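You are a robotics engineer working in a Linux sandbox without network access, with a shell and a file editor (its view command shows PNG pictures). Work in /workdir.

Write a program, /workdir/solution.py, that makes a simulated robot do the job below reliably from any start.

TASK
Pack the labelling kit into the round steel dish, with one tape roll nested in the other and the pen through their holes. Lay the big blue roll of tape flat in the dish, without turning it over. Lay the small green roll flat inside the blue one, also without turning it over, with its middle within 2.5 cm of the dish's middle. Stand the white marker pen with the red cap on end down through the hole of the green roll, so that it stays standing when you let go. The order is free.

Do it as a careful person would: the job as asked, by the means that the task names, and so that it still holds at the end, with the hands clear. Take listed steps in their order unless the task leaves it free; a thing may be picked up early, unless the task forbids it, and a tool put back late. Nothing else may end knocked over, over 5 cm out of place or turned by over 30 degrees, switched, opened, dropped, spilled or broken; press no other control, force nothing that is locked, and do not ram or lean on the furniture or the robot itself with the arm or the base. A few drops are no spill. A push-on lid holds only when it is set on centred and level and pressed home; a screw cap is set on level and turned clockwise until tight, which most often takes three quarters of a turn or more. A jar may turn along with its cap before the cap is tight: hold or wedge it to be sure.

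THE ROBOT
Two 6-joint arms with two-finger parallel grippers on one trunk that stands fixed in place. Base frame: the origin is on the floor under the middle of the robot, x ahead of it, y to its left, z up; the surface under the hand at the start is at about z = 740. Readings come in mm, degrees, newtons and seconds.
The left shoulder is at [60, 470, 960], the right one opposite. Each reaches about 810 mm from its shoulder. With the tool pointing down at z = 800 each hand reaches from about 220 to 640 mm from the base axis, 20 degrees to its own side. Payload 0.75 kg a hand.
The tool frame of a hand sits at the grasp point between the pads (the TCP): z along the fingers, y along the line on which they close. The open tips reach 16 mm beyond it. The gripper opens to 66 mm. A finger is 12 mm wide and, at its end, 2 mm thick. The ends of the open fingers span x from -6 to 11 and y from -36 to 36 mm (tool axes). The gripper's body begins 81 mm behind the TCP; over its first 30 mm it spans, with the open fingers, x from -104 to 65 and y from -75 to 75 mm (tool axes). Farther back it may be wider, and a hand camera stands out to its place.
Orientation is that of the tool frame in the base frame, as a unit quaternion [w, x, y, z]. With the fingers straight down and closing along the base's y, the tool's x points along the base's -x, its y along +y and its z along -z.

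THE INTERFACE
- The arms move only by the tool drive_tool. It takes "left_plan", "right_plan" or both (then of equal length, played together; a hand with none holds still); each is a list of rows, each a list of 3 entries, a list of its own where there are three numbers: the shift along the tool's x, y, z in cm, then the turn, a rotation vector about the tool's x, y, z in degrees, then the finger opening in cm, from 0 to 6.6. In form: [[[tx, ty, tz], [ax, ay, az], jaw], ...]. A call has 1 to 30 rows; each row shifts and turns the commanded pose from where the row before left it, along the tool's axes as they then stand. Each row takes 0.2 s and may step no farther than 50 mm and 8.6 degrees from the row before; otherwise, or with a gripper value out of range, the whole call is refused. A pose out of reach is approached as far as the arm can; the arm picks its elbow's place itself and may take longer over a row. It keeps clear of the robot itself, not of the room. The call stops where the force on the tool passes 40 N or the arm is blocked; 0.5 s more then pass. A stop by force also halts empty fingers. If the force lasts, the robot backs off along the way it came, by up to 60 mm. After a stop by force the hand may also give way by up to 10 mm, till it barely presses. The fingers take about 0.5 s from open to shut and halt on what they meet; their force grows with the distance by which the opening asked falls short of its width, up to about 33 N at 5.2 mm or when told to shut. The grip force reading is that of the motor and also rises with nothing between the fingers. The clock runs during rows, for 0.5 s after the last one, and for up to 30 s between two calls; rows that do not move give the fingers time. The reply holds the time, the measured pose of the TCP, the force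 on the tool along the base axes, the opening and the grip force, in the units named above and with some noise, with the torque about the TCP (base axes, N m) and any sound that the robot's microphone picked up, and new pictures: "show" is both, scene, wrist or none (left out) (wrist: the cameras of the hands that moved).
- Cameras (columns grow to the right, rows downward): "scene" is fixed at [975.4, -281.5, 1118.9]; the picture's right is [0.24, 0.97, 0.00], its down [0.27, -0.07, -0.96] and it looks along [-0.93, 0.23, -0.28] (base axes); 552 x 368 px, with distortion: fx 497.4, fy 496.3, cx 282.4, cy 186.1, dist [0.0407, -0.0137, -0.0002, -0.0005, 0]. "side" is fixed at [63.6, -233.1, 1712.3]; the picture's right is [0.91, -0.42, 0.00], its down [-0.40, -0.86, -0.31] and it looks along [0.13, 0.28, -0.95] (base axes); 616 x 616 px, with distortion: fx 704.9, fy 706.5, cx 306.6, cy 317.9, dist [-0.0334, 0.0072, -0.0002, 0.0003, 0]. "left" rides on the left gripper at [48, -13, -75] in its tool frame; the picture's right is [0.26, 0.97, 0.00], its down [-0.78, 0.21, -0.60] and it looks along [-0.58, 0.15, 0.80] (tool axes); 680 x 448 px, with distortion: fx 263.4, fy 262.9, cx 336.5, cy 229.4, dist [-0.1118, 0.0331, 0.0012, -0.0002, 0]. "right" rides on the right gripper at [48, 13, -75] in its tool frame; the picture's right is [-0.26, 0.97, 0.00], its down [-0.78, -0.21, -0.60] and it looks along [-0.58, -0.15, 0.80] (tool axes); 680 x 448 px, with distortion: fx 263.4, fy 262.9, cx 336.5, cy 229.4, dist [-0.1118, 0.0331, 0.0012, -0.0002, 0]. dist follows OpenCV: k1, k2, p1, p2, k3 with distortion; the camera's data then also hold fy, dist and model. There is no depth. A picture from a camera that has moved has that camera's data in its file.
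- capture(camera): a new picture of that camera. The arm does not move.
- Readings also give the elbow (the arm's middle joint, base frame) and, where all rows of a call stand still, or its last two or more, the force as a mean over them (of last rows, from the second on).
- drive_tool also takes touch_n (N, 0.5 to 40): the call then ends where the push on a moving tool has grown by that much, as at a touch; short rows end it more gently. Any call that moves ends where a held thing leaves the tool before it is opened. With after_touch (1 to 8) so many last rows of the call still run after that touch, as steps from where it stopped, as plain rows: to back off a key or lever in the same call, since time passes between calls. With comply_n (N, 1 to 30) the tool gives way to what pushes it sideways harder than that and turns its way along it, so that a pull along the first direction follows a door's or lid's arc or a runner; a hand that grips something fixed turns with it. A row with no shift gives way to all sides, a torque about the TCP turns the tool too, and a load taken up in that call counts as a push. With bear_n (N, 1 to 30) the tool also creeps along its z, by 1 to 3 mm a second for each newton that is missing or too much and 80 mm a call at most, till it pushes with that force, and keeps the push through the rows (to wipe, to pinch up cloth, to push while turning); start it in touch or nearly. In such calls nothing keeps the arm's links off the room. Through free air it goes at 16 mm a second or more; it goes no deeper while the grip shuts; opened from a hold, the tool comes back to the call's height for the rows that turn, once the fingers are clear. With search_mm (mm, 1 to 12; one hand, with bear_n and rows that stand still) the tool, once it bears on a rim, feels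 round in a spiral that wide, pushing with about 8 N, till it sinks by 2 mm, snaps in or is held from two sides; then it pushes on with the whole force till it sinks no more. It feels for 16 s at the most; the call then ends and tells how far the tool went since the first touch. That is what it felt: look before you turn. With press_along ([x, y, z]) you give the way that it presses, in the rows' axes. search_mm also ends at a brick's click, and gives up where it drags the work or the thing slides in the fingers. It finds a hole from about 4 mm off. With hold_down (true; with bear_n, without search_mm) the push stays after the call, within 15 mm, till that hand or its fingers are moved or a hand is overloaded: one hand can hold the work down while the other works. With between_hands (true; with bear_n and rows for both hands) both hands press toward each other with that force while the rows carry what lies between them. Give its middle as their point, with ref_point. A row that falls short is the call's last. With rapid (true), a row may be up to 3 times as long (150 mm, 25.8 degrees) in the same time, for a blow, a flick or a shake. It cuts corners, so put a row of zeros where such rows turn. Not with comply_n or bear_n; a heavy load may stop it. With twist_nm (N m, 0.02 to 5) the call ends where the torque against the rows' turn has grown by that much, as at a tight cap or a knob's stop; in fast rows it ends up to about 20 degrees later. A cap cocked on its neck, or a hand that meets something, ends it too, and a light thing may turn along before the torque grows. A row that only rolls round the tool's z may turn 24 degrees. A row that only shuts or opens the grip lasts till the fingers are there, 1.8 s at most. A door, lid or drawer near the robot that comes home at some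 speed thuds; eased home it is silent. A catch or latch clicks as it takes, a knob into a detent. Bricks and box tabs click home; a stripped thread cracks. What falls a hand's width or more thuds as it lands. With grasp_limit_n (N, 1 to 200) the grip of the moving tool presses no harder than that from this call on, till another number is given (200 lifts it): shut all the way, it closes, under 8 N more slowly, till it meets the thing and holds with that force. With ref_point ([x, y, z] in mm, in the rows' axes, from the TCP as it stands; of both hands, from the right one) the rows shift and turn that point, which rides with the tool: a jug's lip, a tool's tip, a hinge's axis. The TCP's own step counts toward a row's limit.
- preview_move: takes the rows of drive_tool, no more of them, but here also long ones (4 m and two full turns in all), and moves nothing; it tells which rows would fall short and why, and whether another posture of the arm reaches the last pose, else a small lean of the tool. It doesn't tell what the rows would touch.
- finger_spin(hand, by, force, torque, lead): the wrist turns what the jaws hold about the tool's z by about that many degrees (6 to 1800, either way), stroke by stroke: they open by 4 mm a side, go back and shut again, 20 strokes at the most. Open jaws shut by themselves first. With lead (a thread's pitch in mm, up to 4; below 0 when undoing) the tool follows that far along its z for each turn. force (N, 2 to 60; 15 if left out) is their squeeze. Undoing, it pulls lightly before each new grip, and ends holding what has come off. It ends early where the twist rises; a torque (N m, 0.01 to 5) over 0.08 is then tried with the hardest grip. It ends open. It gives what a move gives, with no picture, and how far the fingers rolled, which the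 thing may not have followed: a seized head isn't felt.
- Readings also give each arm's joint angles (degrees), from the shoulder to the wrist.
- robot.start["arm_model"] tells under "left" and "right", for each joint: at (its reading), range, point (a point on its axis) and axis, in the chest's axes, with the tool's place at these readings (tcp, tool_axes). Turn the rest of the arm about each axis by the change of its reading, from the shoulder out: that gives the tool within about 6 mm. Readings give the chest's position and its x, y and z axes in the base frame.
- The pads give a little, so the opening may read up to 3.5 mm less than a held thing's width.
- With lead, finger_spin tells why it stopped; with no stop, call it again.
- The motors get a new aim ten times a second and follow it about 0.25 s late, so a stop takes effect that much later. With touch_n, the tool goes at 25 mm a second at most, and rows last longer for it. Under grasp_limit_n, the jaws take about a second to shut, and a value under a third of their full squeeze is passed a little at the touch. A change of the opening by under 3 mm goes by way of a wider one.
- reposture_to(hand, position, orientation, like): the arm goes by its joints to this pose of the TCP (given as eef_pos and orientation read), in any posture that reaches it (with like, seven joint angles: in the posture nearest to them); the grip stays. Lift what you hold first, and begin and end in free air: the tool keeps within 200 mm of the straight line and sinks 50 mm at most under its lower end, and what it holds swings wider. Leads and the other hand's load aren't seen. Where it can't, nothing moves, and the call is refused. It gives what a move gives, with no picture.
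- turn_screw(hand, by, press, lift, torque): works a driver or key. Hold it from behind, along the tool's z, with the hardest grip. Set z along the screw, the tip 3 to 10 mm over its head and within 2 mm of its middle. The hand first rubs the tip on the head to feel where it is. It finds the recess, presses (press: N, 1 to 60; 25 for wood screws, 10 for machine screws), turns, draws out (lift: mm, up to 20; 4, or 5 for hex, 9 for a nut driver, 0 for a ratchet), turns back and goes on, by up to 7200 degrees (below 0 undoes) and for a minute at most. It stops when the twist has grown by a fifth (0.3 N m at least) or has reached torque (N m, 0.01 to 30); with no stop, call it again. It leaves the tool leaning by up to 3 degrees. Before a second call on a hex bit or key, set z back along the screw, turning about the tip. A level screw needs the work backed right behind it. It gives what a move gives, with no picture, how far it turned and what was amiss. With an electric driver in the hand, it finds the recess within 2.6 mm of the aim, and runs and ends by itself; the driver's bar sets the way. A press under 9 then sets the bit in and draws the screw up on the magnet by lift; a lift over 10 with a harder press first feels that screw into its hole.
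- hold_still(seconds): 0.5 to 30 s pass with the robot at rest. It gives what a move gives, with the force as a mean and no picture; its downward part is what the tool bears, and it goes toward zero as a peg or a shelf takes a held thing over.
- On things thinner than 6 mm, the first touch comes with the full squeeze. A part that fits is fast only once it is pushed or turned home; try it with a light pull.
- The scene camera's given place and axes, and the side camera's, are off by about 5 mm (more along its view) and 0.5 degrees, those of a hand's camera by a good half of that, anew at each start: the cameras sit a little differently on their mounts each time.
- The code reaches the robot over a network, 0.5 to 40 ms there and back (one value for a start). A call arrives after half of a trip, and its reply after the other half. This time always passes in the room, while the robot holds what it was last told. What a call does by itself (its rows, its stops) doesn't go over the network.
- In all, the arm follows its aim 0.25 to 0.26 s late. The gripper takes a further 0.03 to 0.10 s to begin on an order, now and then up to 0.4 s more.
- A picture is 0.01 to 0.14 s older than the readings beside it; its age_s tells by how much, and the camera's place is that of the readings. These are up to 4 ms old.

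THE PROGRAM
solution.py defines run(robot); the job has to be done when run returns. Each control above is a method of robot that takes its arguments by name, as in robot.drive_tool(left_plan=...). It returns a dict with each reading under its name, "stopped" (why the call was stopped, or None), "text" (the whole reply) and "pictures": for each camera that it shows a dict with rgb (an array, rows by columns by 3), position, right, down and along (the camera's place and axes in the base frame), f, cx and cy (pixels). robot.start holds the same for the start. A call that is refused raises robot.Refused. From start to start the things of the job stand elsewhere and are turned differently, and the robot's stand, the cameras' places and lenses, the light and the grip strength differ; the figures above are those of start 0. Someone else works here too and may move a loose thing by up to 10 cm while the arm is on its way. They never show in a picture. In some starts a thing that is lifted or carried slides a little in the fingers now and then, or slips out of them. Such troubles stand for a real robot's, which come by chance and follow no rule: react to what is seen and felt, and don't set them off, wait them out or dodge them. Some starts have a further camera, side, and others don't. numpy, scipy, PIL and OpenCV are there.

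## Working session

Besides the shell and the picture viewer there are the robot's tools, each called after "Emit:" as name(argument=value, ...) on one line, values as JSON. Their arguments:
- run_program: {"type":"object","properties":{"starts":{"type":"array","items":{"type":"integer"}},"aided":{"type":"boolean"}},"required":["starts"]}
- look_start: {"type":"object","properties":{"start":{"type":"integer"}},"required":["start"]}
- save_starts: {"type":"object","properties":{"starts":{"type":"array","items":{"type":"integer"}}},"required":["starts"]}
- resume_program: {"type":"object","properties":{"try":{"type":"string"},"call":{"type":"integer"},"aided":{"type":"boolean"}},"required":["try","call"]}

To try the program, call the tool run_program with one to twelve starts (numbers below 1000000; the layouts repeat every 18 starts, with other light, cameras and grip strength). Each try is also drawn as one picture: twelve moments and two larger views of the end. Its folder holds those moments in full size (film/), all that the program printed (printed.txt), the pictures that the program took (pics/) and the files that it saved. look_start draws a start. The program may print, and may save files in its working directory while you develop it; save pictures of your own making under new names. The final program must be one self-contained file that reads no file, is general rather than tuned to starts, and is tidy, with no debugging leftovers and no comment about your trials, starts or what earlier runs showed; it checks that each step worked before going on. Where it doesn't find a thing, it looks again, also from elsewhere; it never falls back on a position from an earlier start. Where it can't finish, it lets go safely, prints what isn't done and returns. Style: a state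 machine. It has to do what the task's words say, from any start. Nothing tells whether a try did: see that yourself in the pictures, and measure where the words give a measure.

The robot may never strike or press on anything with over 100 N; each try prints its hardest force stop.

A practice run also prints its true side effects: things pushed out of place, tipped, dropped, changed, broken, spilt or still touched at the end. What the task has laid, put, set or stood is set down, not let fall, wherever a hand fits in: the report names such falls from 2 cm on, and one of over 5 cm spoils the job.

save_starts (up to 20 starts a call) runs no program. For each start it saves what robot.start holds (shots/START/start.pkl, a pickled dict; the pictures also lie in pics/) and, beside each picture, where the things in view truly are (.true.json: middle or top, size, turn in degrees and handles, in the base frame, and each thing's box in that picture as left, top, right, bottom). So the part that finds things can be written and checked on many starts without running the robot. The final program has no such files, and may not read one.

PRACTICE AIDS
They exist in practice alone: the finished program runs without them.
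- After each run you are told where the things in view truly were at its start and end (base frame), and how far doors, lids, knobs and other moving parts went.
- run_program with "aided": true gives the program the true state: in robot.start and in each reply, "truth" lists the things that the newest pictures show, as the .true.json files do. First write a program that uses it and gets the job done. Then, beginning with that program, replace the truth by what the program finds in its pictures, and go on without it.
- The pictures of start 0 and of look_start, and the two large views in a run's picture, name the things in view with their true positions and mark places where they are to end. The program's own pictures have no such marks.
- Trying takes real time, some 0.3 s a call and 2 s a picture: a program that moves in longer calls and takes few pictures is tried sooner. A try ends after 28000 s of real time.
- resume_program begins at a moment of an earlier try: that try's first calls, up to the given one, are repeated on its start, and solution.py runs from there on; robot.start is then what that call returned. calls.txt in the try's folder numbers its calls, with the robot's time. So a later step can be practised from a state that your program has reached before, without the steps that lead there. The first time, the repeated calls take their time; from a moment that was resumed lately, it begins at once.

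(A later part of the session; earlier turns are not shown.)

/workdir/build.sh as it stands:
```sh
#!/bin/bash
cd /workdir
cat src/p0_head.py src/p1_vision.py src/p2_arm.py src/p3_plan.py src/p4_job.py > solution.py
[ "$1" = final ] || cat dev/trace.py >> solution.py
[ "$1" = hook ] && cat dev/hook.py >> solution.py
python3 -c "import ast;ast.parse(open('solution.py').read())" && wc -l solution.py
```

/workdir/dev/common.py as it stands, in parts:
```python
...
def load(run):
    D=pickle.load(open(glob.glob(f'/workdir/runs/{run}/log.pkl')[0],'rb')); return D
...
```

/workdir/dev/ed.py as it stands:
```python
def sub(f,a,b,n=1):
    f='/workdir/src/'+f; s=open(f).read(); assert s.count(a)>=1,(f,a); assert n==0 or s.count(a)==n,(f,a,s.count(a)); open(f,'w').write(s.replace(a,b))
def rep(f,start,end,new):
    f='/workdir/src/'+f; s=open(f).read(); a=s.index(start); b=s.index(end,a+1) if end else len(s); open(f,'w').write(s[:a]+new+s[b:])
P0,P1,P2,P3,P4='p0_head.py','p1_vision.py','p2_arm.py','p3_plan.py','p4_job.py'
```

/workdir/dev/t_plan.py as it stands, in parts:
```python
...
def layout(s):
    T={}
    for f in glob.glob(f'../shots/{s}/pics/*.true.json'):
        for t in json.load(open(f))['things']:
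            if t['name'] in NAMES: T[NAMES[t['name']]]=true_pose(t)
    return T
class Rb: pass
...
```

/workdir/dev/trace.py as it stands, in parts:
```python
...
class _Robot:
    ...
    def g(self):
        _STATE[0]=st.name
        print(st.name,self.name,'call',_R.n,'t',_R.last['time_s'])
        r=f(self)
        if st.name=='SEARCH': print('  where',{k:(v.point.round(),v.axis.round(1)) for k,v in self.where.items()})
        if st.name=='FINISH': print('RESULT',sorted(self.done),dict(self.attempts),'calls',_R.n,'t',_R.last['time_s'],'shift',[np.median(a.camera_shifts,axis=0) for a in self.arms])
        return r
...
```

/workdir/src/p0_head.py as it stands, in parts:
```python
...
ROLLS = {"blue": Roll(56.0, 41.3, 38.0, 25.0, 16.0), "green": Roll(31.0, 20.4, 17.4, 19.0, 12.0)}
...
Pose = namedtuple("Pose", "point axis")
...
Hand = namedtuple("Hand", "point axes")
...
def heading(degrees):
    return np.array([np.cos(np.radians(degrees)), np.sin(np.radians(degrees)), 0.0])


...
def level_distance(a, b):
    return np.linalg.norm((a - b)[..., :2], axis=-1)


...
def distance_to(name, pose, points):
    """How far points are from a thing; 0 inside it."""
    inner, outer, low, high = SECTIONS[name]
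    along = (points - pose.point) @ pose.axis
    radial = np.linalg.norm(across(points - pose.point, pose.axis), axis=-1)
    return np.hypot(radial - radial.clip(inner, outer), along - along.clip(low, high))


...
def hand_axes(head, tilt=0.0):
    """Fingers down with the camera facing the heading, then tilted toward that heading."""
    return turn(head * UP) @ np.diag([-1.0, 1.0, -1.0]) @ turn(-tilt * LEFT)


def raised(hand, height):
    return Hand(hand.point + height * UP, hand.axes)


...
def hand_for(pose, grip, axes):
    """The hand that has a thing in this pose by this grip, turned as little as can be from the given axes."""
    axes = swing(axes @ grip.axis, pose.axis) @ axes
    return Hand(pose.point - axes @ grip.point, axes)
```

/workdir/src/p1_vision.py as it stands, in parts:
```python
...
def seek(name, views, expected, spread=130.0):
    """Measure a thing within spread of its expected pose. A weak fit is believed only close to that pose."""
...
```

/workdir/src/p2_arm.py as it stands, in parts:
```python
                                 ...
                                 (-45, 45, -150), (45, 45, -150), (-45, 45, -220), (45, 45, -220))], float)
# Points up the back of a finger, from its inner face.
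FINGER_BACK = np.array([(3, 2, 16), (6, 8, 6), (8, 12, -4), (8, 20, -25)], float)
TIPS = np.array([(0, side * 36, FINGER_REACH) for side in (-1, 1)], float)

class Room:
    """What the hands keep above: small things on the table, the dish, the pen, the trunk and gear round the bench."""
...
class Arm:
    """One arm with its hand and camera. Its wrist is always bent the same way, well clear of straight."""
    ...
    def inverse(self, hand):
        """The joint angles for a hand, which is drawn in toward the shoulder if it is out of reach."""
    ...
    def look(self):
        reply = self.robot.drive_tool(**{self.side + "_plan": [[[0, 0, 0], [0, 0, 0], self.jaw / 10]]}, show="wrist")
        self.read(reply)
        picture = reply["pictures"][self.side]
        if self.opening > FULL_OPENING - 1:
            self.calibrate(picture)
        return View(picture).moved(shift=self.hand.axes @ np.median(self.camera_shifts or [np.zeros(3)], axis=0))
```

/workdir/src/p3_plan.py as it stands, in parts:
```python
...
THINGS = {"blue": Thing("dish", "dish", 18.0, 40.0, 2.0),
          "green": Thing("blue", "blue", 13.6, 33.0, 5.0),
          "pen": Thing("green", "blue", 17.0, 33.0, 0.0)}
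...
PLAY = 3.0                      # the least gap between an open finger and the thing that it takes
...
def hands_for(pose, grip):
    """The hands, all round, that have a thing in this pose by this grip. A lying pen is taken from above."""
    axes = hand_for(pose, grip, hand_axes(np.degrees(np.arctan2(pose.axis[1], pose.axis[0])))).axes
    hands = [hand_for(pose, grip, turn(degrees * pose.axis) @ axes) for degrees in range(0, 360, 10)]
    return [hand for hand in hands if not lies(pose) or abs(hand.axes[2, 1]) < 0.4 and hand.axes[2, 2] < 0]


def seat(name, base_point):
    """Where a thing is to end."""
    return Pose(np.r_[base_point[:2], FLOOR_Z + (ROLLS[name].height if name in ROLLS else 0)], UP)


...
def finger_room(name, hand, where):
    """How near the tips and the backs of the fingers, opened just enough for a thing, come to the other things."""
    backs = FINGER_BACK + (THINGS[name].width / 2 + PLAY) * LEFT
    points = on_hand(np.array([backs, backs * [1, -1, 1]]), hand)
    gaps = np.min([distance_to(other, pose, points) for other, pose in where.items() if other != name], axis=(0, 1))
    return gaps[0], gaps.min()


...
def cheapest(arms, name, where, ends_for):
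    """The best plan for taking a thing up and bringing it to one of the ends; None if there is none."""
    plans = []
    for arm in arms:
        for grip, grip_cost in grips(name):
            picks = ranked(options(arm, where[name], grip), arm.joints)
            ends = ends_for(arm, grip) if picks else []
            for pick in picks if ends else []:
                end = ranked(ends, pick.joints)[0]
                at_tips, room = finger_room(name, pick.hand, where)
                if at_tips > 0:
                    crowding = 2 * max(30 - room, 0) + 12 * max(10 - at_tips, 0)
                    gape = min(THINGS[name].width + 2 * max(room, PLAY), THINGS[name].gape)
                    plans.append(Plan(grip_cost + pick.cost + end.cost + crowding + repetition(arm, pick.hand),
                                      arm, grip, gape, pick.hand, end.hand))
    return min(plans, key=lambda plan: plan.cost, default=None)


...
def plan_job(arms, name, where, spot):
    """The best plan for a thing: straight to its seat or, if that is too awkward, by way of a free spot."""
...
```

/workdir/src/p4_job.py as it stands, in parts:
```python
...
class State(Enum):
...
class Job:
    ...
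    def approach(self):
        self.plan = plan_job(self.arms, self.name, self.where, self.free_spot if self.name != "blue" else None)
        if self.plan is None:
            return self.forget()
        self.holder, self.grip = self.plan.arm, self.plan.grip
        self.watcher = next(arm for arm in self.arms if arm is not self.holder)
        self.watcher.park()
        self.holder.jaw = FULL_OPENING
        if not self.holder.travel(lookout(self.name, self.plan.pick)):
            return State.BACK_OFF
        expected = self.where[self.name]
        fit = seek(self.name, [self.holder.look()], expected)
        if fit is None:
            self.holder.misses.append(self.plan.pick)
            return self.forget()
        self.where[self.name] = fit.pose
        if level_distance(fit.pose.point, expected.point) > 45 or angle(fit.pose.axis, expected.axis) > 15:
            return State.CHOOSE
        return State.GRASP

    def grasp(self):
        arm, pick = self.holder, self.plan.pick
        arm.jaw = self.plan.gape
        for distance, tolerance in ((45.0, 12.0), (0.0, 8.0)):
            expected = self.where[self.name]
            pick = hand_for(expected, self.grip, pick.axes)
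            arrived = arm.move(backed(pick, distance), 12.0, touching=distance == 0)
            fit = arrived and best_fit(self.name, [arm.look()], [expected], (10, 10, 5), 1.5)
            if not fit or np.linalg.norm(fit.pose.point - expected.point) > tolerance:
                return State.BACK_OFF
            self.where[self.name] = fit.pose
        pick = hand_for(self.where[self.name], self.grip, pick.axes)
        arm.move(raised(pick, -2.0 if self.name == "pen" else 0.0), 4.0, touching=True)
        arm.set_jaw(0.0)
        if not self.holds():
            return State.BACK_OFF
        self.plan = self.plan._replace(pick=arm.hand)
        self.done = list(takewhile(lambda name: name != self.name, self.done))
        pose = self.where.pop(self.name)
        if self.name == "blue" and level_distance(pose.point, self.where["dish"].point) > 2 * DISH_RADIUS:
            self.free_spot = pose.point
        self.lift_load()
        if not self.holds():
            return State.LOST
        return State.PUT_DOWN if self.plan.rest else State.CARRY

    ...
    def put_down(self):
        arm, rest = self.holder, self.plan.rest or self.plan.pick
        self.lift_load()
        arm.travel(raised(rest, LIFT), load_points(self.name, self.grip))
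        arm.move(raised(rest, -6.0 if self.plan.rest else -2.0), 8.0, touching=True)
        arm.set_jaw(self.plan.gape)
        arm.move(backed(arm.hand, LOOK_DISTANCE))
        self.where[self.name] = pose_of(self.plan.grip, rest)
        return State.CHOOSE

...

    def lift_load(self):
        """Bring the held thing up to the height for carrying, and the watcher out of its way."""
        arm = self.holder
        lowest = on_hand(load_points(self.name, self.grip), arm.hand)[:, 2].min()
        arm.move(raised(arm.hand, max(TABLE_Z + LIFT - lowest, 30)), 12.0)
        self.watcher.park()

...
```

```bash
cd /workdir; cp -r src src_v3; cd dev; cat > e20.py <<'EOF'
from ed import *
sub(P2,'''# Points up the back of a finger, from its inner face.
FINGER_BACK = np.array([(3, 2, 16), (6, 8, 6), (8, 12, -4), (8, 20, -25)], float)
''','''# Points up the two back edges of a finger, from its inner face.
FINGER_BACK = np.array([(x, np.interp(z, (-35, -4, 12, 16), (24, 12, 5.6, 2)), z)
                        for z in range(16, -36, -5) for x in (-3, 9)])
''')
sub(P3,'return gaps[0], gaps.min()','return gaps[:2].min(), gaps.min()')
sub(P3,'''crowding = 2 * max(30 - room, 0) + 12 * max(10 - at_tips, 0)
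                    gape = min(THINGS[name].width + 2 * max(room, PLAY), THINGS[name].gape)''',
'''crowding = 2 * max(30 - room, 0) + 20 * max(6 - room, 0) + 12 * max(10 - at_tips, 0)
                    gape = min(THINGS[name].width + 2 * PLAY + room, THINGS[name].gape)''')
sub(P4,'''        expected = self.where[self.name]
        fit = seek(self.name, [self.holder.look()], expected)
''','''        view, expected = self.holder.look(), self.where[self.name]
        fit = seek(self.name, [view], expected)
''')
sub(P4,'''            return State.CHOOSE
        return State.GRASP
''','''            return State.CHOOSE
        crowded = self.name == "pen" and distance_to("dish", self.where["dish"], self.plan.pick.point) < 60
        if crowded and level_distance(fit.pose.point - self.register(view), expected.point) > 6:
            return State.CHOOSE
        return State.GRASP
''')
sub(P4,'''        self.plan = self.plan._replace(pick=arm.hand)
''','''        self.plan, self.retakes = self.plan._replace(pick=arm.hand), 0
''')
sub(P4,'raised(rest, -6.0 if self.plan.rest else -2.0)','raised(rest, -2.0)')
sub(P4,'''    def lift_load(self):''','''    def register(self, view):
        """Shift the dish and the rolls in it to where a view shows the blue one. Gives that shift."""
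        ring = seek("blue", [view], self.where["blue"], 50.0)
        shift = ring.pose.point - self.where["blue"].point if ring else np.zeros(3)
        for name in ("dish", *ROLLS):
            self.where[name] = self.where[name]._replace(point=self.where[name].point + shift)
        return shift

    def lift_load(self):''')
EOF
python3 e20.py; cd ..; ./build.sh; cat dev/t_mc.py; ls shots | tr '\n' ' '
```

```text
1316 solution.py
from t_plan import *
rng=np.random.default_rng(int(sys.argv[1])); bad=Counter(); tot=Counter()
for s in range(18):
    r=Rb(); r.start=pickle.load(open(f'../shots/{s}/start.pkl','rb')); W0=layout(s); room=Room({}); arms=[Arm(r,h,room) for h in ('left','right')]
    for a in arms: a.joints=a.inverse(Hand(np.array([300,np.sign(a.shoulder[1])*350,1000.]),hand_axes(0)))
    line=f'{s:2d} '
    for n in sys.argv[3:]:
      line+=' '+n[0]+':'
      for k in range(int(sys.argv[2])):
        W=dict(W0)
        while k:
            d=heading(rng.uniform(0,360))*rng.uniform(56,100); W[n]=Pose(W0[n].point+d,W0[n].axis); m=middle(n,W[n])
            if m[0]>TRUNK_FRONT+(ROLLS[n].outer+15 if n in ROLLS else 90 if n=='dish' else 20+67*abs(W[n].axis[0])) and (n=='dish' or level_distance(m,W['dish'].point)>125): break
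        room.where=W; m=n if n!='dish' else 'pen'
        p=plan_job(arms,m,W,W0['blue'].point); tot[n]+=1
        if not p: bad[n]+=1; line+=' --%s'%ii(middle(n,W[n])[:2]); continue
        q=p.arm.inverse(p.pick); tilt=np.degrees(np.arcsin(-p.grip.axis[2] if m=='pen' else p.grip.axis[0]))
        line+=' | %s c%d e%d t%d r%d'%(p.arm.side[0],p.cost,p.arm.ease(p.pick),round(tilt),round(np.degrees(np.arcsin(abs(p.pick.axes[2,1])))))
        if p.rest: line+=' VIA'; continue
        pl=ranked(seatings(p.arm,m,p.grip,W['dish'].point),q)[0]
        st=plan_stations(arms[1-arms.index(p.arm)],W['dish'].point,np.vstack([p.arm.hull(raised(pl[0],h)) for h in (0,HOVER)]))
        line+=' e%d s%d'%(p.arm.ease(pl[0]),len(st))
    print(line,flush=True)
print(bad,tot)
0 1 10 100 101 102 103 104 105 106 107 108 109 11 110 111 112 113 114 115 116 117 12 13 14 15 16 17 2 3 4 5 6 7 8 9 
```

```bash
cd /workdir/dev; cat t_plan.py | head -30; cat > t_near.py <<'EOF'
from t_plan import *
import time
rng=np.random.default_rng(1)
for s in (0,2,6,9):
    r=Rb(); r.start=pickle.load(open(f'../shots/{s}/start.pkl','rb')); W0=layout(s); room=Room({}); arms=[Arm(r,h,room) for h in ('left','right')]
    for a in arms: a.joints=a.inverse(Hand(np.array([300,np.sign(a.shoulder[1])*350,1000.]),hand_axes(0)))
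    for az in (0,90,270):
      line=f'{s} az{az}'
      for d in (78,85,92,100,110,125):
        W={'dish':W0['dish'],'blue':seat('blue',W0['dish'].point),'green':seat('green',W0['dish'].point)}
        ax=heading(az+90*rng.choice([-1,1])); g=W['dish'].point+d*heading(az); g[2]=748.5
        W['pen']=Pose(g-78*ax,ax); room.where=W
        t=time.time(); p=plan_job(arms,'pen',W,W0['blue'].point)
        if not p: line+=f' | {d} none'; continue
        line+=' | %d %s c%d r%d g%d room%.0f%s'%(d,p.arm.side[0],p.cost,round(np.degrees(np.arcsin(abs(p.pick.axes[2,1])))),p.gape,finger_room('pen',p.pick,W)[1],' V' if p.rest else '')
      print(line,'%.1fs'%(time.time()-t),flush=True)
EOF
python3 t_near.py; python3 t_mc.py 1 2 blue green pen
```

```text
import sys,time,pickle,glob,json
exec(''.join(open(f'../src/{f}').read() for f in ('p0_head.py','p1_vision.py','p2_arm.py','p3_plan.py')))
np.set_printoptions(suppress=True,linewidth=220,precision=0)
NAMES={'masking tape':'blue','insulating tape':'green','steel parts dish':'dish','marker pen':'pen'}
def true_pose(t):
    n=NAMES[t['name']]; c=np.array(t['centre'])
    if n=='pen': a=heading(t['yaw']); return Pose(c-67.5*a,a)
    return Pose(np.r_[c[:2],t['foot_top_z'][1]],UP)
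def layout(s):
    T={}
    for f in glob.glob(f'../shots/{s}/pics/*.true.json'):
        for t in json.load(open(f))['things']:
            if t['name'] in NAMES: T[NAMES[t['name']]]=true_pose(t)
    return T
class Rb: pass
def ii(x): return np.round(x).astype(int)
if __name__=='__main__':
 for s in range(18):
    r=Rb(); r.start=pickle.load(open(f'../shots/{s}/start.pkl','rb')); W=layout(s); room=Room(); room.dish=W['dish'].point; arms=[Arm(r,h,room) for h in ('left','right')]
    for a in arms: a.joints=a.inverse(Hand(np.array([300,np.sign(a.shoulder[1])*350,1000.]),hand_axes(0)))
    for n in ['pen']:
        t=time.time(); p=plan_job(arms,n,W)
        if not p: print(s,n,'NONE'); continue
        q=p.arm.inverse(p.pick)
        pl=min(places(p.arm,n,p.grip,W['dish'].point),key=lambda o:o[2]+wrist_travel(q,o[1]))
        w=arms[1-arms.index(p.arm)]
        st=plan_stations(w,W['dish'].point,np.vstack([p.arm.hull(raised(pl[0],h)) for h in (0,HOVER)]))
        print(s,n[0],p.arm.side[0],'ax',ii(np.degrees(np.arctan2(p.grip.axis[0],-p.grip.axis[2]))),'pick',ii(q),ii(p.arm.ease(p.pick)),'place',ii(pl[1]),ii(p.arm.ease(pl[0])),'st',[(ii(h.point).tolist(),ii(w.inverse(h)[3:]).tolist()) for h in st] if st else None,'%.1f'%(time.time()-t))
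0 az0 | 78 l c97 r0 g33 room84 V | 85 r c390 r10 g23 room0 | 92 r c326 r0 g23 room0 | 100 r c255 r0 g23 room0 | 110 l c103 r0 g33 room96 V | 125 r c101 r0 g33 room18 0.2s
0 az90 | 78 l c297 r20 g27 room4 V | 85 l c208 r20 g33 room92 V | 92 r c327 r0 g23 room0 | 100 l c194 r20 g29 room7 V | 110 l c130 r10 g33 room11 V | 125 l c102 r0 g33 room17 0.2s
0 az270 | 78 none | 85 r c383 r10 g23 room0 | 92 none | 100 none | 110 r c124 r10 g33 room10 | 125 r c82 r0 g33 room17 0.2s
2 az0 | 78 l c71 r0 g33 room84 V | 85 l c73 r0 g33 room86 V | 92 r c80 r0 g33 room89 V | 100 r c79 r0 g33 room92 V | 110 r c78 r0 g33 room96 V | 125 l c99 r0 g33 room18 0.2s
2 az90 | 78 l c127 r10 g33 room87 V | 85 l c342 r0 g23 room0 V | 92 l c309 r0 g23 room0 V | 100 l c108 r0 g33 room92 V | 110 l c125 r10 g33 room10 | 125 l c93 r10 g33 room25 0.2s
2 az270 | 78 r c94 r0 g33 room84 V | 85 r c93 r0 g33 room86 V | 92 r c309 r0 g23 room0 | 100 r c91 r0 g33 room92 V | 110 r c89 r0 g33 room96 V | 125 r c88 r0 g33 room103 V 2.4s
6 az0 | 78 none | 85 l c103 r10 g33 room84 V | 92 none | 100 l c160 r20 g33 room87 V | 110 l c163 r20 g33 room90 V | 125 none 2.7s
6 az90 | 78 l c49 r0 g33 room84 V | 85 l c47 r0 g33 room86 V | 92 l c46 r0 g33 room89 V | 100 l c44 r0 g33 room92 V | 110 l c42 r0 g33 room96 V | 125 l c96 r0 g33 room17 0.2s
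6 az270 | 78 l c156 r20 g33 room81 V | 85 none | 92 r c321 r0 g23 room0 | 100 r c220 r20 g29 room6 | 110 r c146 r10 g33 room10 | 125 r c112 r10 g33 room25 0.2s
9 az0 | 78 l c366 r10 g23 room0 | 85 l c82 r0 g33 room86 V | 92 r c346 r10 g23 room0 | 100 l c86 r0 g33 room92 V | 110 l c88 r0 g33 room96 V | 125 r c294 r20 g25 room3 2.9s
9 az90 | 78 l c288 r20 g26 room4 V | 85 l c379 r0 g23 room0 V | 92 l c331 r0 g23 room0 V | 100 l c198 r20 g29 room7 V | 110 l c124 r10 g33 room10 V | 125 l c90 r0 g33 room17 0.3s
9 az270 | 78 r c329 r0 g23 room0 | 85 r c385 r10 g23 room0 | 92 r c323 r10 g23 room0 | 100 r c210 r20 g29 room6 | 110 r c122 r10 g33 room10 | 125 r c80 r0 g33 room17 0.3s
 0  b: | l c43 e25 t10 r0 e5 s3 | l c43 e25 t10 r0 e5 s3 g: | r c18 e26 t20 r0 e25 s3 | r c18 e26 t20 r0 e25 s3 p: | l c80 e0 t25 r0 e14 s3 | l c72 e5 t25 r0 e14 s3
 1  b: | l c14 e26 t10 r0 e22 s3 | l c23 e26 t20 r0 e22 s3 g: | r c12 e23 t0 r0 e19 s3 | r c9 e23 t0 r0 e19 s3 p: | r c74 e6 t33 r0 e19 s3 | l c111 e5 t0 r0 VIA
 2  b: | l c25 e25 t10 r0 e15 s3 | l c19 e24 t0 r0 e14 s3 g: | r c5 e20 t0 r0 e24 s3 | r c10 e25 t10 r0 e26 s3 p: | l c83 e5 t33 r0 e19 s3 | l c73 e18 t18 r0 e3 s3
 3  b: | l c13 e25 t10 r0 e24 s3 | l c18 e23 t10 r0 e24 s3 g: | r c16 e23 t0 r0 e16 s3 | r c16 e21 t0 r0 e17 s3 p: | l c79 e8 t18 r0 e3 s3 | l c77 e9 t18 r0 e3 s3
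 4  b: | l c16 e24 t10 r0 e21 s3 | l c20 e24 t-10 r0 e21 s3 g: | r c9 e28 t10 r0 e25 s3 | r c10 e25 t10 r0 e25 s3 p: | l c117 e9 t25 r0 e14 s3 | l c129 e6 t33 r0 e18 s3
 5  b: | l c18 e26 t10 r0 e19 s3 | l c15 e24 t0 r0 e17 s3 g: | r c42 e18 t-10 r0 e7 s3 | r c34 e24 t0 r0 e2 s3 p: | l c90 e2 t18 r0 e3 s3 | l c75 e5 t25 r0 e14 s3
 6  b: | l c49 e25 t20 r0 e5 s3 | l c49 e24 t20 r0 e5 s3 g: | r c34 e24 t0 r0 e3 s3 | r c34 e25 t0 r0 e3 s3 p: | l c85 e9 t25 r0 e12 s3 | l c101 e1 t25 r10 e12 s3
 7  b: | l c17 e24 t10 r0 e21 s3 | l c11 e24 t0 r0 e21 s3 g: | r c11 e25 t10 r0 e24 s3 | r c4 e23 t0 r0 e22 s3 p: | l c91 e0 t18 r0 e3 s3 | r c75 e6 t33 r0 e19 s3
 8  b: | l c13 e27 t10 r0 e22 s3 | l c13 e27 t10 r0 e22 s3 g: | r c12 e29 t10 r0 e23 s3 | r c6 e25 t0 r0 e20 s3 p: | r c75 e6 t33 r0 e19 s3 | r c74 e9 t25 r0 e14 s3
 9  b: | l c38 e26 t20 r0 e12 s3 | l c38 e27 t20 r0 e12 s3 g: | r c11 e24 t10 r0 e25 s3 | r c14 e24 t10 r0 e26 s3 p: | l c86 e4 t18 r0 e3 s3 | l c74 e11 t18 r0 e3 s3
10  b: | l c29 e25 t10 r0 e13 s3 | l c24 e20 t0 r0 e13 s3 g: | r c9 e25 t10 r0 e27 s3 | r c9 e25 t10 r0 e27 s3 p: | l c81 e0 t25 r0 e14 s3 | r c85 e2 t25 r0 e14 s3
11  b: | l c12 e25 t10 r0 e25 s3 | l c20 e25 t20 r0 e25 s3 g: | r c25 e24 t10 r0 e16 s3 | r c24 e26 t10 r0 e16 s3 p: | r c154 e0 t25 r0 e1 s3 | l c125 e1 t0 r0 VIA
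12  b: | l c16 e24 t10 r0 e22 s3 | l c7 e24 t0 r0 e22 s3 g: | r c12 e27 t10 r0 e23 s3 | r c13 e25 t10 r0 e23 s3 p: | r c172 e10 t18 r10 e3 s3 | r c74 e6 t33 r0 e19 s3
13  b: | l c25 e25 t20 r0 e21 s3 | l c27 e27 t20 r0 e21 s3 g: | r c23 e29 t10 r0 e16 s3 | r c25 e24 t10 r0 e16 s3 p: | l c63 e18 t18 r0 e3 s3 | l c54 e25 t18 r0 e3 s3
14  b: | l c23 e27 t10 r0 e16 s3 | l c21 e25 t0 r0 e14 s3 g: | r c8 e23 t0 r0 e24 s3 | r c14 e23 t10 r0 e26 s3 p: | l c121 e5 t25 r0 e14 s3 | l c76 e3 t25 r0 e14 s3
15  b: | l c17 e25 t10 r0 e20 s3 | l c21 e24 t10 r0 e20 s3 g: | r c4 e23 t0 r0 e23 s3 | r c1 e26 t0 r0 e23 s3 p: | r c84 e9 t25 r0 e14 s3 | r c82 e0 t33 r0 e19 s3
16  b: | l c16 e25 t10 r0 e22 s3 | l c19 e22 t10 r0 e22 s3 g: | r c11 e25 t10 r0 e24 s3 | r c10 e29 t10 r0 e24 s3 p: | l c77 e9 t18 r0 e3 s3 | l c415 e24 t0 r10 VIA
17  b: | l c17 e25 t10 r0 e21 s3 | l c23 e25 t20 r0 e23 s3 g: | r c32 e25 t0 r0 e4 s3 | r c34 e28 t10 r0 e9 s3 p: | l c78 e9 t18 r0 e3 s3 | l c79 e9 t18 r0 e3 s3
Counter() Counter({'blue': 36, 'green': 36, 'pen': 36})
```

```bash
cd /workdir/dev; cat > e21.py <<'EOF'
from ed import *
sub(P3,'''    axes = hand_for(pose, grip, hand_axes(np.degrees(np.arctan2(pose.axis[1], pose.axis[0])))).axes
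''','''    head = np.degrees(np.arctan2(pose.axis[1], pose.axis[0])) + (180 if grip.axis[0] > 0 else 0)
    axes = hand_for(pose, grip, hand_axes(head)).axes
''')
EOF
python3 e21.py; python3 t_near.py; python3 t_mc.py 1 4 pen
```

```text
0 az0 | 78 r c305 r20 g27 room4 | 85 r c390 r10 g23 room0 | 92 r c326 r0 g23 room0 | 100 r c255 r0 g23 room0 | 110 r c133 r10 g33 room10 | 125 r c101 r0 g33 room18 0.3s
0 az90 | 78 l c297 r20 g26 room4 V | 85 l c378 r0 g23 room0 V | 92 r c327 r0 g23 room0 | 100 l c194 r20 g29 room7 V | 110 l c130 r10 g33 room11 V | 125 l c102 r0 g33 room17 0.3s
0 az270 | 78 none | 85 r c383 r10 g23 room0 | 92 none | 100 none | 110 r c124 r10 g33 room10 | 125 r c82 r0 g33 room17 0.2s
2 az0 | 78 r c305 r20 g27 room4 | 85 l c413 r10 g23 room0 V | 92 l c333 r0 g23 room0 | 100 l c241 r10 g24 room2 | 110 l c141 r10 g33 room11 | 125 l c99 r0 g33 room18 0.2s
2 az90 | 78 l c302 r0 g23 room0 V | 85 l c342 r0 g23 room0 V | 92 l c309 r0 g23 room0 V | 100 l c223 r20 g29 room7 V | 110 l c125 r10 g33 room10 | 125 l c93 r10 g33 room25 0.3s
2 az270 | 78 l c425 r20 g23 room0 V | 85 l c457 r20 g23 room0 V | 92 r c309 r0 g23 room0 | 100 none | 110 none | 125 none 2.8s
6 az0 | 78 none | 85 r c443 r20 g23 room0 | 92 none | 100 none | 110 none | 125 none 2.8s
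6 az90 | 78 l c282 r20 g26 room4 V | 85 l c414 r10 g23 room0 V | 92 l c339 r0 g23 room0 V | 100 l c196 r20 g29 room7 V | 110 l c123 r10 g33 room10 V | 125 l c96 r0 g33 room17 0.2s
6 az270 | 78 r c320 r20 g26 room4 | 85 none | 92 r c321 r0 g23 room0 | 100 r c220 r20 g29 room6 | 110 r c146 r10 g33 room10 | 125 r c112 r10 g33 room25 0.2s
9 az0 | 78 l c366 r10 g23 room0 | 85 r c411 r10 g23 room0 | 92 r c346 r10 g23 room0 | 100 r c227 r20 g30 room7 | 110 r c142 r10 g33 room11 | 125 r c294 r20 g25 room3 3.9s
9 az90 | 78 l c288 r20 g26 room4 V | 85 l c373 r0 g23 room0 V | 92 l c331 r0 g23 room0 V | 100 l c198 r20 g29 room7 V | 110 l c124 r10 g33 room10 V | 125 l c90 r0 g33 room17 0.4s
9 az270 | 78 r c329 r0 g23 room0 | 85 r c385 r10 g23 room0 | 92 r c323 r10 g23 room0 | 100 r c210 r20 g29 room6 | 110 r c122 r10 g33 room10 | 125 r c80 r0 g33 room17 0.2s
 0  p: | l c80 e0 t25 r0 e14 s3 | l c76 e2 t25 r0 e14 s3 | l c79 e18 t18 r0 e3 s3 | l c132 e6 t0 r10 VIA
 1  p: | r c74 e6 t33 r0 e19 s3 | r c75 e9 t25 r0 e14 s3 | l c82 e6 t18 r0 e3 s3 | l c89 e2 t18 r0 e3 s3
 2  p: | l c83 e5 t33 r0 e19 s3 | l c72 e9 t25 r0 e14 s3 | l c76 e6 t25 r0 e14 s3 | l c84 e4 t25 r0 e14 s3
 3  p: | l c79 e8 t18 r0 e3 s3 | l c77 e9 t18 r0 e3 s3 | l c123 e1 t0 r0 VIA | l c77 e9 t18 r0 e3 s3
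 4  p: | l c117 e9 t25 r0 e14 s3 | l c71 e9 t25 r0 e14 s3 | l c387 e28 t0 r10 VIA | l c120 e24 t0 r0 VIA
 5  p: | l c90 e2 t18 r0 e3 s3 | l c139 e0 t0 r10 VIA | l c78 e9 t18 r0 e3 s3 | l c83 e6 t18 r0 e3 s3
 6  p: | l c85 e9 t25 r0 e12 s3 | l c98 e3 t25 r10 e12 s3 | l c328 e19 t0 r0 VIA | l c79 e1 t25 r0 e12 s3
 7  p: | l c91 e0 t18 r0 e3 s3 | l c73 e6 t25 r0 e14 s3 | l c78 e2 t25 r0 e14 s3 | r c74 e6 t33 r0 e19 s3
 8  p: | r c75 e6 t33 r0 e19 s3 | r c75 e6 t33 r0 e19 s3 | l c113 e0 t18 r10 e3 s3 | r c76 e6 t33 r0 e19 s3
 9  p: | l c86 e4 t18 r0 e3 s3 | l c87 e0 t25 r0 e14 s3 | l c66 e16 t18 r0 e3 s3 | l c83 e6 t18 r0 e3 s3
10  p: | l c81 e0 t25 r0 e14 s3 | l c110 e4 t0 r0 VIA | l c79 e8 t18 r0 e3 s3 | r c114 e8 t18 r0 e3 s3
11  p: | r c154 e0 t25 r0 e1 s3 | r c75 e6 t33 r0 e19 s3 | r c76 e6 t33 r0 e19 s3 | r c75 e6 t33 r0 e19 s3
12  p: | r c172 e10 t18 r10 e3 s3 | r c78 e9 t25 r0 e14 s3 | l c85 e8 t18 r0 e3 s3 | r c75 e4 t33 r0 e19 s3
13  p: | l c63 e18 t18 r0 e3 s3 | l c56 e24 t18 r0 e3 s3 | l c78 e1 t25 r0 e14 s3 | l c56 e23 t18 r0 e3 s3
14  p: | l c121 e5 t25 r0 e14 s3 | l c106 e4 t18 r10 e3 s3 | l c261 e20 t18 r10 e3 s3 | l c263 e6 t33 r0 e19 s3
15  p: | r c84 e9 t25 r0 e14 s3 | l c121 e3 t18 r0 e3 s3 | r c77 e6 t33 r0 e19 s3 | r c102 e1 t33 r10 e19 s3
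16  p: | l c77 e9 t18 r0 e3 s3 | l c55 e25 t18 r0 e3 s3 | l c68 e25 t18 r0 e3 s3 | l c86 e4 t18 r0 e3 s3
17  p: | l c78 e9 t18 r0 e3 s3 | l c100 e9 t18 r0 e3 s3 | l c76 e6 t33 r0 e19 s3 | l c76 e18 t25 r0 e1 s3
Counter() Counter({'pen': 72})
```

```bash
cd /workdir/dev; python3 - <<'EOF'
import json,glob
from collections import Counter
c=Counter()
for s in range(18):
    T={}
    for f in glob.glob(f'../shots/{s}/pics/*.true.json'):
        for t in json.load(open(f))['things']: T[t['name']]=[round(x) for x in t['centre'][:2]]+([round(t['yaw'])] if 'pen' in t['name'] else [])
    print(s,T)
EOF
```

```text
Traceback (most recent call last):
  File "<stdin>", line 7, in <module>
KeyError: 'centre'
```

View /workdir/start0/pics/000_side.png

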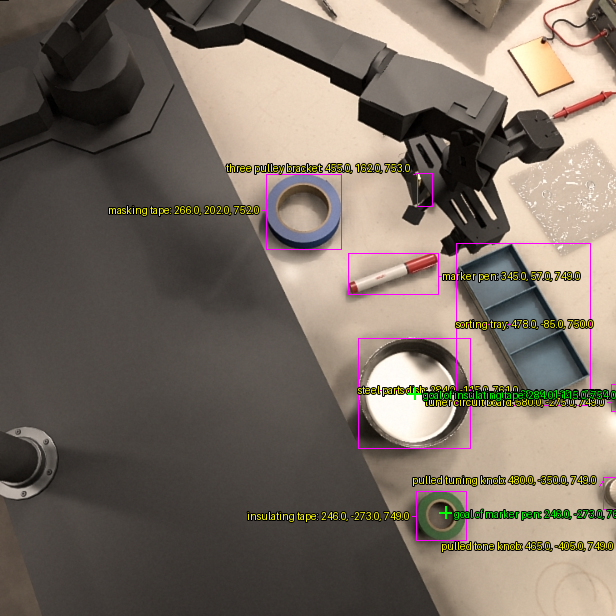

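```bash
cd /workdir; sed -i "s/^_HOOK=.*/_HOOK=dict(drop=(), noside=True, topple=True)/" dev/hook.py; ./build.sh hook
```

```text
1350 solution.py
```

Emit:
run_program(starts=[26,27,28,29], aided=true)

```text
start 26: the program ran to its end; ended at 408 s after 188 calls; force stops 0; side effects: none; picture: runs/016_start26/film.png
truly, at the start (base frame, mm): masking tape middle [344.0, 224.0, 752.0], turned -109.0 degrees; steel parts dish middle [291.0, -11.0, 761.0], turned -14.0 degrees; insulating tape middle [432.0, -329.0, 749.0], turned 108.0 degrees; parts dish top [291.0, -11.0, 754.0], turned -14.0 degrees; marker pen middle [429.0, 27.0, 749.0], turned -86.0 degrees; dial cord pulley middle [497.0, 115.0, 756.0], turned to 0.0 degrees (shut 0.0, open 360.0); three pulley bracket middle [505.0, 112.0, 753.0], turned -90.0 degrees; dial cord pulley middle [506.0, 117.0, 747.0], turned to -0.0 degrees (shut 0.0, open 360.0); dial cord pulley middle [507.0, 133.0, 744.0], turned to -0.0 degrees (shut 0.0, open 360.0); sorting tray middle [528.0, -135.0, 750.0], turned -90.0 degrees; snapped dial cord middle [547.0, 154.0, 751.0]; 6 mm pan head screw middle [545.0, 189.0, 742.0], turned 6.0 degrees; 6 mm pan head screw middle [517.0, 231.0, 742.0], turned 79.0 degrees; 6 mm pan head screw middle [530.0, 215.0, 742.0], turned 149.0 degrees; 8 mm pan head screw middle [506.0, 253.0, 746.0], turned 52.0 degrees; 7 mm pan head screw middle [499.0, 253.0, 742.0], turned 179.0 degrees
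truly, at the end (base frame, mm): masking tape middle [292.0, -14.0, 766.0], turned -6.0 degrees; steel parts dish middle [291.0, -11.0, 761.0], turned -14.0 degrees; insulating tape middle [298.0, -11.0, 763.0], turned 89.0 degrees; parts dish top [291.0, -11.0, 754.0], turned -14.0 degrees; marker pen middle [297.0, -12.0, 821.0], turned -41.0 degrees; dial cord pulley middle [520.0, 322.0, 749.0], turned to -0.0 degrees (shut 0.0, open 360.0); 7 mm pan head screw middle [499.0, 253.0, 742.0], turned 179.0 degrees; 5 mm pan head screw middle [504.0, 259.0, 742.0], turned -162.0 degrees; 8 mm pan head screw middle [506.0, 253.0, 746.0], turned 52.0 degrees; 12.2 mm crowned washer middle [507.0, 252.0, 743.0], turned -19.0 degrees; two pulley bracket middle [530.0, 310.0, 746.0], turned -90.0 degrees; pulled tuning knob middle [530.0, -400.0, 749.0], turned -90.0 degrees; 5 mm pan head screw middle [513.0, 255.0, 742.0], turned 162.0 degrees; pulled tone knob middle [515.0, -455.0, 749.0], turned -10.0 degrees; dial pointer carriage middle [538.0, 279.0, 747.0], turned -86.0 degrees; dial cord pulley middle [550.0, 301.0, 749.0], turned to -0.0 degrees (shut 0.0, open 360.0)
truly, parts that move: dial cord pulley turns from 0 (shut) to 360 (open) degrees: 0 at the start, 0 to 0 on the way, 0 at the end; dial cord pulley turns from 0 (shut) to 360 (open) degrees: -0 at the start, -0 to -0 on the way, -0 at the end; dial cord pulley turns from 0 (shut) to 360 (open) degrees: -0 at the start, -0 to -0 on the way, -0 at the end; dial cord pulley turns from 0 (shut) to 360 (open) degrees: -0 at the start, -0 to -0 on the way, -0 at the end; dial cord pulley turns from 0 (shut) to 360 (open) degrees: -0 at the start, -0 to -0 on the way, -0 at the end; dial cord pulley turns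 from 0 (shut) to 360 (open) degrees: -0 at the start, -0 to -0 on the way, -0 at the end
cho sea app gra bac cho sea app cho sea app gra car low rel ins cho sea app gra car low rel ins cho sea app cho sea app gra car low rel ins cho sea app gra car low rel ins cho fin res
  !! HOOK topple [ 0.1 -0.1  1. ]
RESULT ['blue', 'green', 'pen'] {'blue': 3, 'green': 1, 'pen': 3} calls 188 t 408.0 shift [array([-0.9,  1.2, -0. ]), array([-1.1,  0.4,  3. ])]

start 27: the program ran to its end; ended at 845 s after 401 calls; force stops 0; side effects: none; picture: runs/016_start27/film.png
truly, at the start (base frame, mm): masking tape middle [281.0, 284.0, 752.0], turned -152.0 degrees; steel parts dish middle [338.0, -79.0, 761.0], turned -94.0 degrees; insulating tape middle [342.0, -303.0, 749.0], turned 32.0 degrees; parts dish top [338.0, -79.0, 754.0], turned -94.0 degrees; marker pen middle [372.0, 121.0, 749.0], turned 107.0 degrees; pulled tuning knob middle [480.0, -350.0, 749.0], turned -90.0 degrees; pulled tone knob middle [465.0, -405.0, 749.0], turned -10.0 degrees; pulled tone knob middle [515.0, -395.0, 749.0], turned -50.0 degrees; tuner circuit board middle [580.0, -275.0, 749.0], turned -82.0 degrees; bath lid middle [650.0, -530.0, 871.0], turned -90.0 degrees; sorting tray middle [478.0, -85.0, 750.0], turned -90.0 degrees; bath start button middle [545.0, -565.0, 774.0], slid to -0.0 (shut 0.0, open 2.0); ultrasonic bath middle [638.0, -530.0, 800.0], turned -90.0 degrees; soldering iron rest middle [690.0, -180.0, 766.0], turned -10.0 degrees; sponge middle [420.0, -570.0, 756.0]; soldering iron middle [709.0, -183.0, 780.0], turned -10.0 degrees
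truly, at the end (base frame, mm): masking tape middle [343.0, -82.0, 766.0], turned -81.0 degrees; steel parts dish middle [339.0, -79.0, 761.0], turned -94.0 degrees; insulating tape middle [340.0, -76.0, 763.0], turned -66.0 degrees; parts dish top [339.0, -79.0, 754.0], turned -94.0 degrees; marker pen middle [462.0, -100.0, 763.0], turned 39.0 degrees; pulled tone knob middle [465.0, -405.0, 749.0], turned -10.0 degrees; dial cord pulley middle [470.0, 372.0, 749.0], turned to -0.0 degrees (shut 0.0, open 360.0); pulled tuning knob middle [480.0, -350.0, 749.0], turned -90.0 degrees; two pulley bracket middle [479.0, 360.0, 746.0], turned -90.0 degrees; dial pointer carriage middle [488.0, 329.0, 747.0], turned -86.0 degrees; dial cord pulley middle [499.0, 351.0, 749.0], turned to -0.0 degrees (shut 0.0, open 360.0); pulled tone knob middle [515.0, -395.0, 749.0], turned -50.0 degrees; 12.8 mm crowned washer middle [511.0, 298.0, 740.0], turned -73.0 degrees; dial cord pulley middle [447.0, 165.0, 756.0], turned to 0.0 degrees (shut 0.0, open 360.0); dial cord pulley middle [457.0, 183.0, 744.0], turned to -0.0 degrees (shut 0.0, open 360.0); sponge middle [420.0, -570.0, 756.0]
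truly, parts that move: bath start button slides from 0 (shut) to 2 (open) mm: -0 at the start, -0 to -0 on the way, -0 at the end; dial cord pulley turns from 0 (shut) to 360 (open) degrees: -0 at the start, -0 to -0 on the way, -0 at the end; dial cord pulley turns from 0 (shut) to 360 (open) degrees: -0 at the start, -0 to -0 on the way, -0 at the end; dial cord pulley turns from 0 (shut) to 360 (open) degrees: 0 at the start, 0 to 0 on the way, 0 at the end; dial cord pulley turns from 0 (shut) to 360 (open) degrees: -0 at the start, -0 to -0 on the way, -0 at the end; dial cord pulley turns from 0 (shut) to 360 (open) degrees: 0 at the start, 0 to 0 on the way, -0 at the end; dial cord pulley turns from 0 (shut) to 360 (open) degrees: -0 at the start, -0 to -0 on the way, -0 at the end
cho sea app gra car low rel ins cho sea app gra car low rel ins cho sea app gra car low rel ins cho sea app cho sea app cho sea app cho sea app cho sea app cho sea app cho sea app cho sea app cho sea app cho sea app cho sea app cho sea app cho sea app cho fin res
  !! HOOK topple [0.2 0.  1. ]
Not done: the pen is not standing in the green roll
RESULT ['blue', 'green'] {'blue': 1, 'green': 1, 'pen': 14} calls 401 t 845.3 shift [array([-2.9,  0.2,  0.7]), array([-1.7, -1.1, -3.8])]

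start 28: the program ran to its end; ended at 395 s after 192 calls; force stops 0; side effects: none; picture: runs/016_start28/film.png
truly, at the start (base frame, mm): masking tape middle [266.0, 179.0, 752.0], turned -95.0 degrees; steel parts dish middle [265.0, -67.0, 761.0], turned 31.0 degrees; insulating tape middle [333.0, -245.0, 749.0], turned 69.0 degrees; parts dish top [265.0, -67.0, 754.0], turned 31.0 degrees; marker pen middle [391.0, 126.0, 749.0], turned -70.0 degrees; dial cord pulley middle [447.0, 115.0, 756.0], turned to 0.0 degrees (shut 0.0, open 360.0); three pulley bracket middle [455.0, 112.0, 753.0], turned -90.0 degrees; dial cord pulley middle [456.0, 118.0, 747.0], turned to -0.0 degrees (shut 0.0, open 360.0); dial cord pulley middle [457.0, 133.0, 744.0], turned to -0.0 degrees (shut 0.0, open 360.0); sorting tray middle [478.0, -135.0, 750.0], turned -90.0 degrees; snapped dial cord middle [497.0, 154.0, 751.0]; 6 mm pan head screw middle [496.0, 141.0, 742.0], turned -158.0 degrees; 6 mm pan head screw middle [489.0, 169.0, 742.0], turned -65.0 degrees; 5 mm pan head screw middle [470.0, 195.0, 742.0], turned 107.0 degrees; split washer middle [479.0, 184.0, 740.0], turned -28.0 degrees; 5 mm pan head screw middle [494.0, 171.0, 742.0], turned 14.0 degrees
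truly, at the end (base frame, mm): masking tape middle [269.0, -65.0, 766.0], turned -66.0 degrees; steel parts dish middle [267.0, -67.0, 761.0], turned 32.0 degrees; insulating tape middle [265.0, -70.0, 763.0], turned 37.0 degrees; parts dish top [267.0, -67.0, 754.0], turned 32.0 degrees; marker pen middle [268.0, -70.0, 821.0], turned 100.0 degrees; pulled tuning knob middle [480.0, -400.0, 749.0], turned -90.0 degrees; 7 mm pan head screw middle [442.0, 227.0, 742.0], turned -39.0 degrees; pulled tone knob middle [465.0, -455.0, 749.0], turned -10.0 degrees; 7 mm pan head screw middle [448.0, 228.0, 742.0], turned -36.0 degrees; 5 mm pan head screw middle [470.0, 195.0, 742.0], turned 107.0 degrees; pulled tone knob middle [515.0, -445.0, 749.0], turned -50.0 degrees; 7 mm pan head screw middle [477.0, 196.0, 742.0], turned 147.0 degrees; split washer middle [479.0, 184.0, 740.0], turned -28.0 degrees; 5 mm pan head screw middle [490.0, 184.0, 742.0], turned -66.0 degrees; 6 mm pan head screw middle [495.0, 189.0, 742.0], turned 6.0 degrees; 7 mm pan head screw middle [500.0, 194.0, 742.0], turned -25.0 degrees
truly, parts that move: dial cord pulley turns from 0 (shut) to 360 (open) degrees: 0 at the start, 0 to 0 on the way, 0 at the end; dial cord pulley turns from 0 (shut) to 360 (open) degrees: -0 at the start, -0 to -0 on the way, -0 at the end; dial cord pulley turns from 0 (shut) to 360 (open) degrees: -0 at the start, -0 to -0 on the way, -0 at the end; dial cord pulley turns from 0 (shut) to 360 (open) degrees: -0 at the start, -0 to -0 on the way, -0 at the end; dial cord pulley turns from 0 (shut) to 360 (open) degrees: -0 at the start, -0 to -0 on the way, -0 at the end; dial cord pulley turns from 0 (shut) to 360 (open) degrees: -0 at the start, -0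 to -0 on the way, -0 at the end
cho sea app gra car low rel ins cho sea app gra car low rel ins cho sea app gra car low rel ins cho sea app gra car low rel ins cho fin res
  !! HOOK topple [ 0.2 -0.1  1. ]
RESULT ['blue', 'green', 'pen'] {'blue': 1, 'green': 1, 'pen': 2} calls 192 t 394.9 shift [array([4.8, 0.5, 0.4]), array([ 3.7,  1.5, -1.7])]

start 29: the program ran to its end; ended at 398 s after 181 calls; force stops 0; side effects: none; picture: runs/016_start29/film.png
truly, at the start (base frame, mm): masking tape middle [288.0, 233.0, 752.0], turned -42.0 degrees; steel parts dish middle [320.0, 24.0, 761.0], turned 8.0 degrees; insulating tape middle [372.0, -343.0, 749.0], turned 4.0 degrees; parts dish top [320.0, 24.0, 754.0], turned 8.0 degrees; marker pen middle [435.0, 60.0, 749.0], turned -90.0 degrees; dial cord pulley middle [497.0, 115.0, 756.0], turned to 0.0 degrees (shut 0.0, open 360.0); three pulley bracket middle [505.0, 112.0, 753.0], turned -90.0 degrees; sorting tray middle [528.0, -135.0, 750.0], turned -90.0 degrees; dial cord pulley middle [507.0, 133.0, 744.0], turned to -0.0 degrees (shut 0.0, open 360.0); pulled tuning knob middle [530.0, -400.0, 749.0], turned -90.0 degrees; snapped dial cord middle [547.0, 154.0, 751.0]; 6 mm pan head screw middle [546.0, 141.0, 742.0], turned -158.0 degrees; 5 mm pan head screw middle [536.0, 163.0, 742.0], turned -81.0 degrees; 5 mm pan head screw middle [520.0, 195.0, 742.0], turned 107.0 degrees; 7 mm pan head screw middle [527.0, 196.0, 742.0], turned 147.0 degrees; 5 mm pan head screw middle [560.0, 161.0, 742.0], turned 15.0 degrees
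truly, at the end (base frame, mm): masking tape middle [319.0, 20.0, 766.0], turned 27.0 degrees; steel parts dish middle [320.0, 24.0, 761.0], turned 8.0 degrees; insulating tape middle [327.0, 22.0, 763.0], turned -10.0 degrees; parts dish top [320.0, 24.0, 754.0], turned 8.0 degrees; marker pen middle [328.0, 21.0, 821.0], turned 111.0 degrees; dial cord pulley middle [520.0, 322.0, 749.0], turned to -0.0 degrees (shut 0.0, open 360.0); two pulley bracket middle [529.0, 310.0, 746.0], turned -90.0 degrees; pulled tuning knob middle [530.0, -400.0, 749.0], turned -90.0 degrees; pulled tone knob middle [515.0, -455.0, 749.0], turned -10.0 degrees; dial pointer carriage middle [538.0, 279.0, 747.0], turned -86.0 degrees; dial cord pulley middle [549.0, 301.0, 749.0], turned to -0.0 degrees (shut 0.0, open 360.0); pulled tone knob middle [565.0, -445.0, 749.0], turned -50.0 degrees; 12.8 mm crowned washer middle [561.0, 248.0, 740.0], turned -73.0 degrees; cross screwdriver middle [505.0, 560.0, 755.0], turned -82.0 degrees; dial cord pulley middle [497.0, 115.0, 756.0], turned to 0.0 degrees (shut 0.0, open 360.0); dial cord pulley middle [507.0, 133.0, 744.0], turned to -0.0 degrees (shut 0.0, open 360.0)
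truly, parts that move: dial cord pulley turns from 0 (shut) to 360 (open) degrees: 0 at the start, 0 to 0 on the way, 0 at the end; dial cord pulley turns from 0 (shut) to 360 (open) degrees: -0 at the start, -0 to -0 on the way, -0 at the end; dial cord pulley turns from 0 (shut) to 360 (open) degrees: -0 at the start, -0 to -0 on the way, -0 at the end; dial cord pulley turns from 0 (shut) to 360 (open) degrees: -0 at the start, -0 to -0 on the way, -0 at the end; dial cord pulley turns from 0 (shut) to 360 (open) degrees: -0 at the start, -0 to -0 on the way, -0 at the end; dial cord pulley turns from 0 (shut) to 360 (open) degrees: -0 at the start, -0 to -0 on the way, -0 at the end
cho sea app gra car low rel ins cho sea app gra car low rel ins cho sea app cho sea app gra put cho sea app gra car low rel ins cho sea app gra car low rel ins cho fin res
  !! HOOK topple [-0.1  0.2  1. ]
RESULT ['blue', 'green', 'pen'] {'blue': 1, 'green': 1, 'pen': 4} calls 181 t 398.0 shift [array([ 3.8, -1.5, -5.9]), array([ 4.8,  0.1, -2.3])]
```

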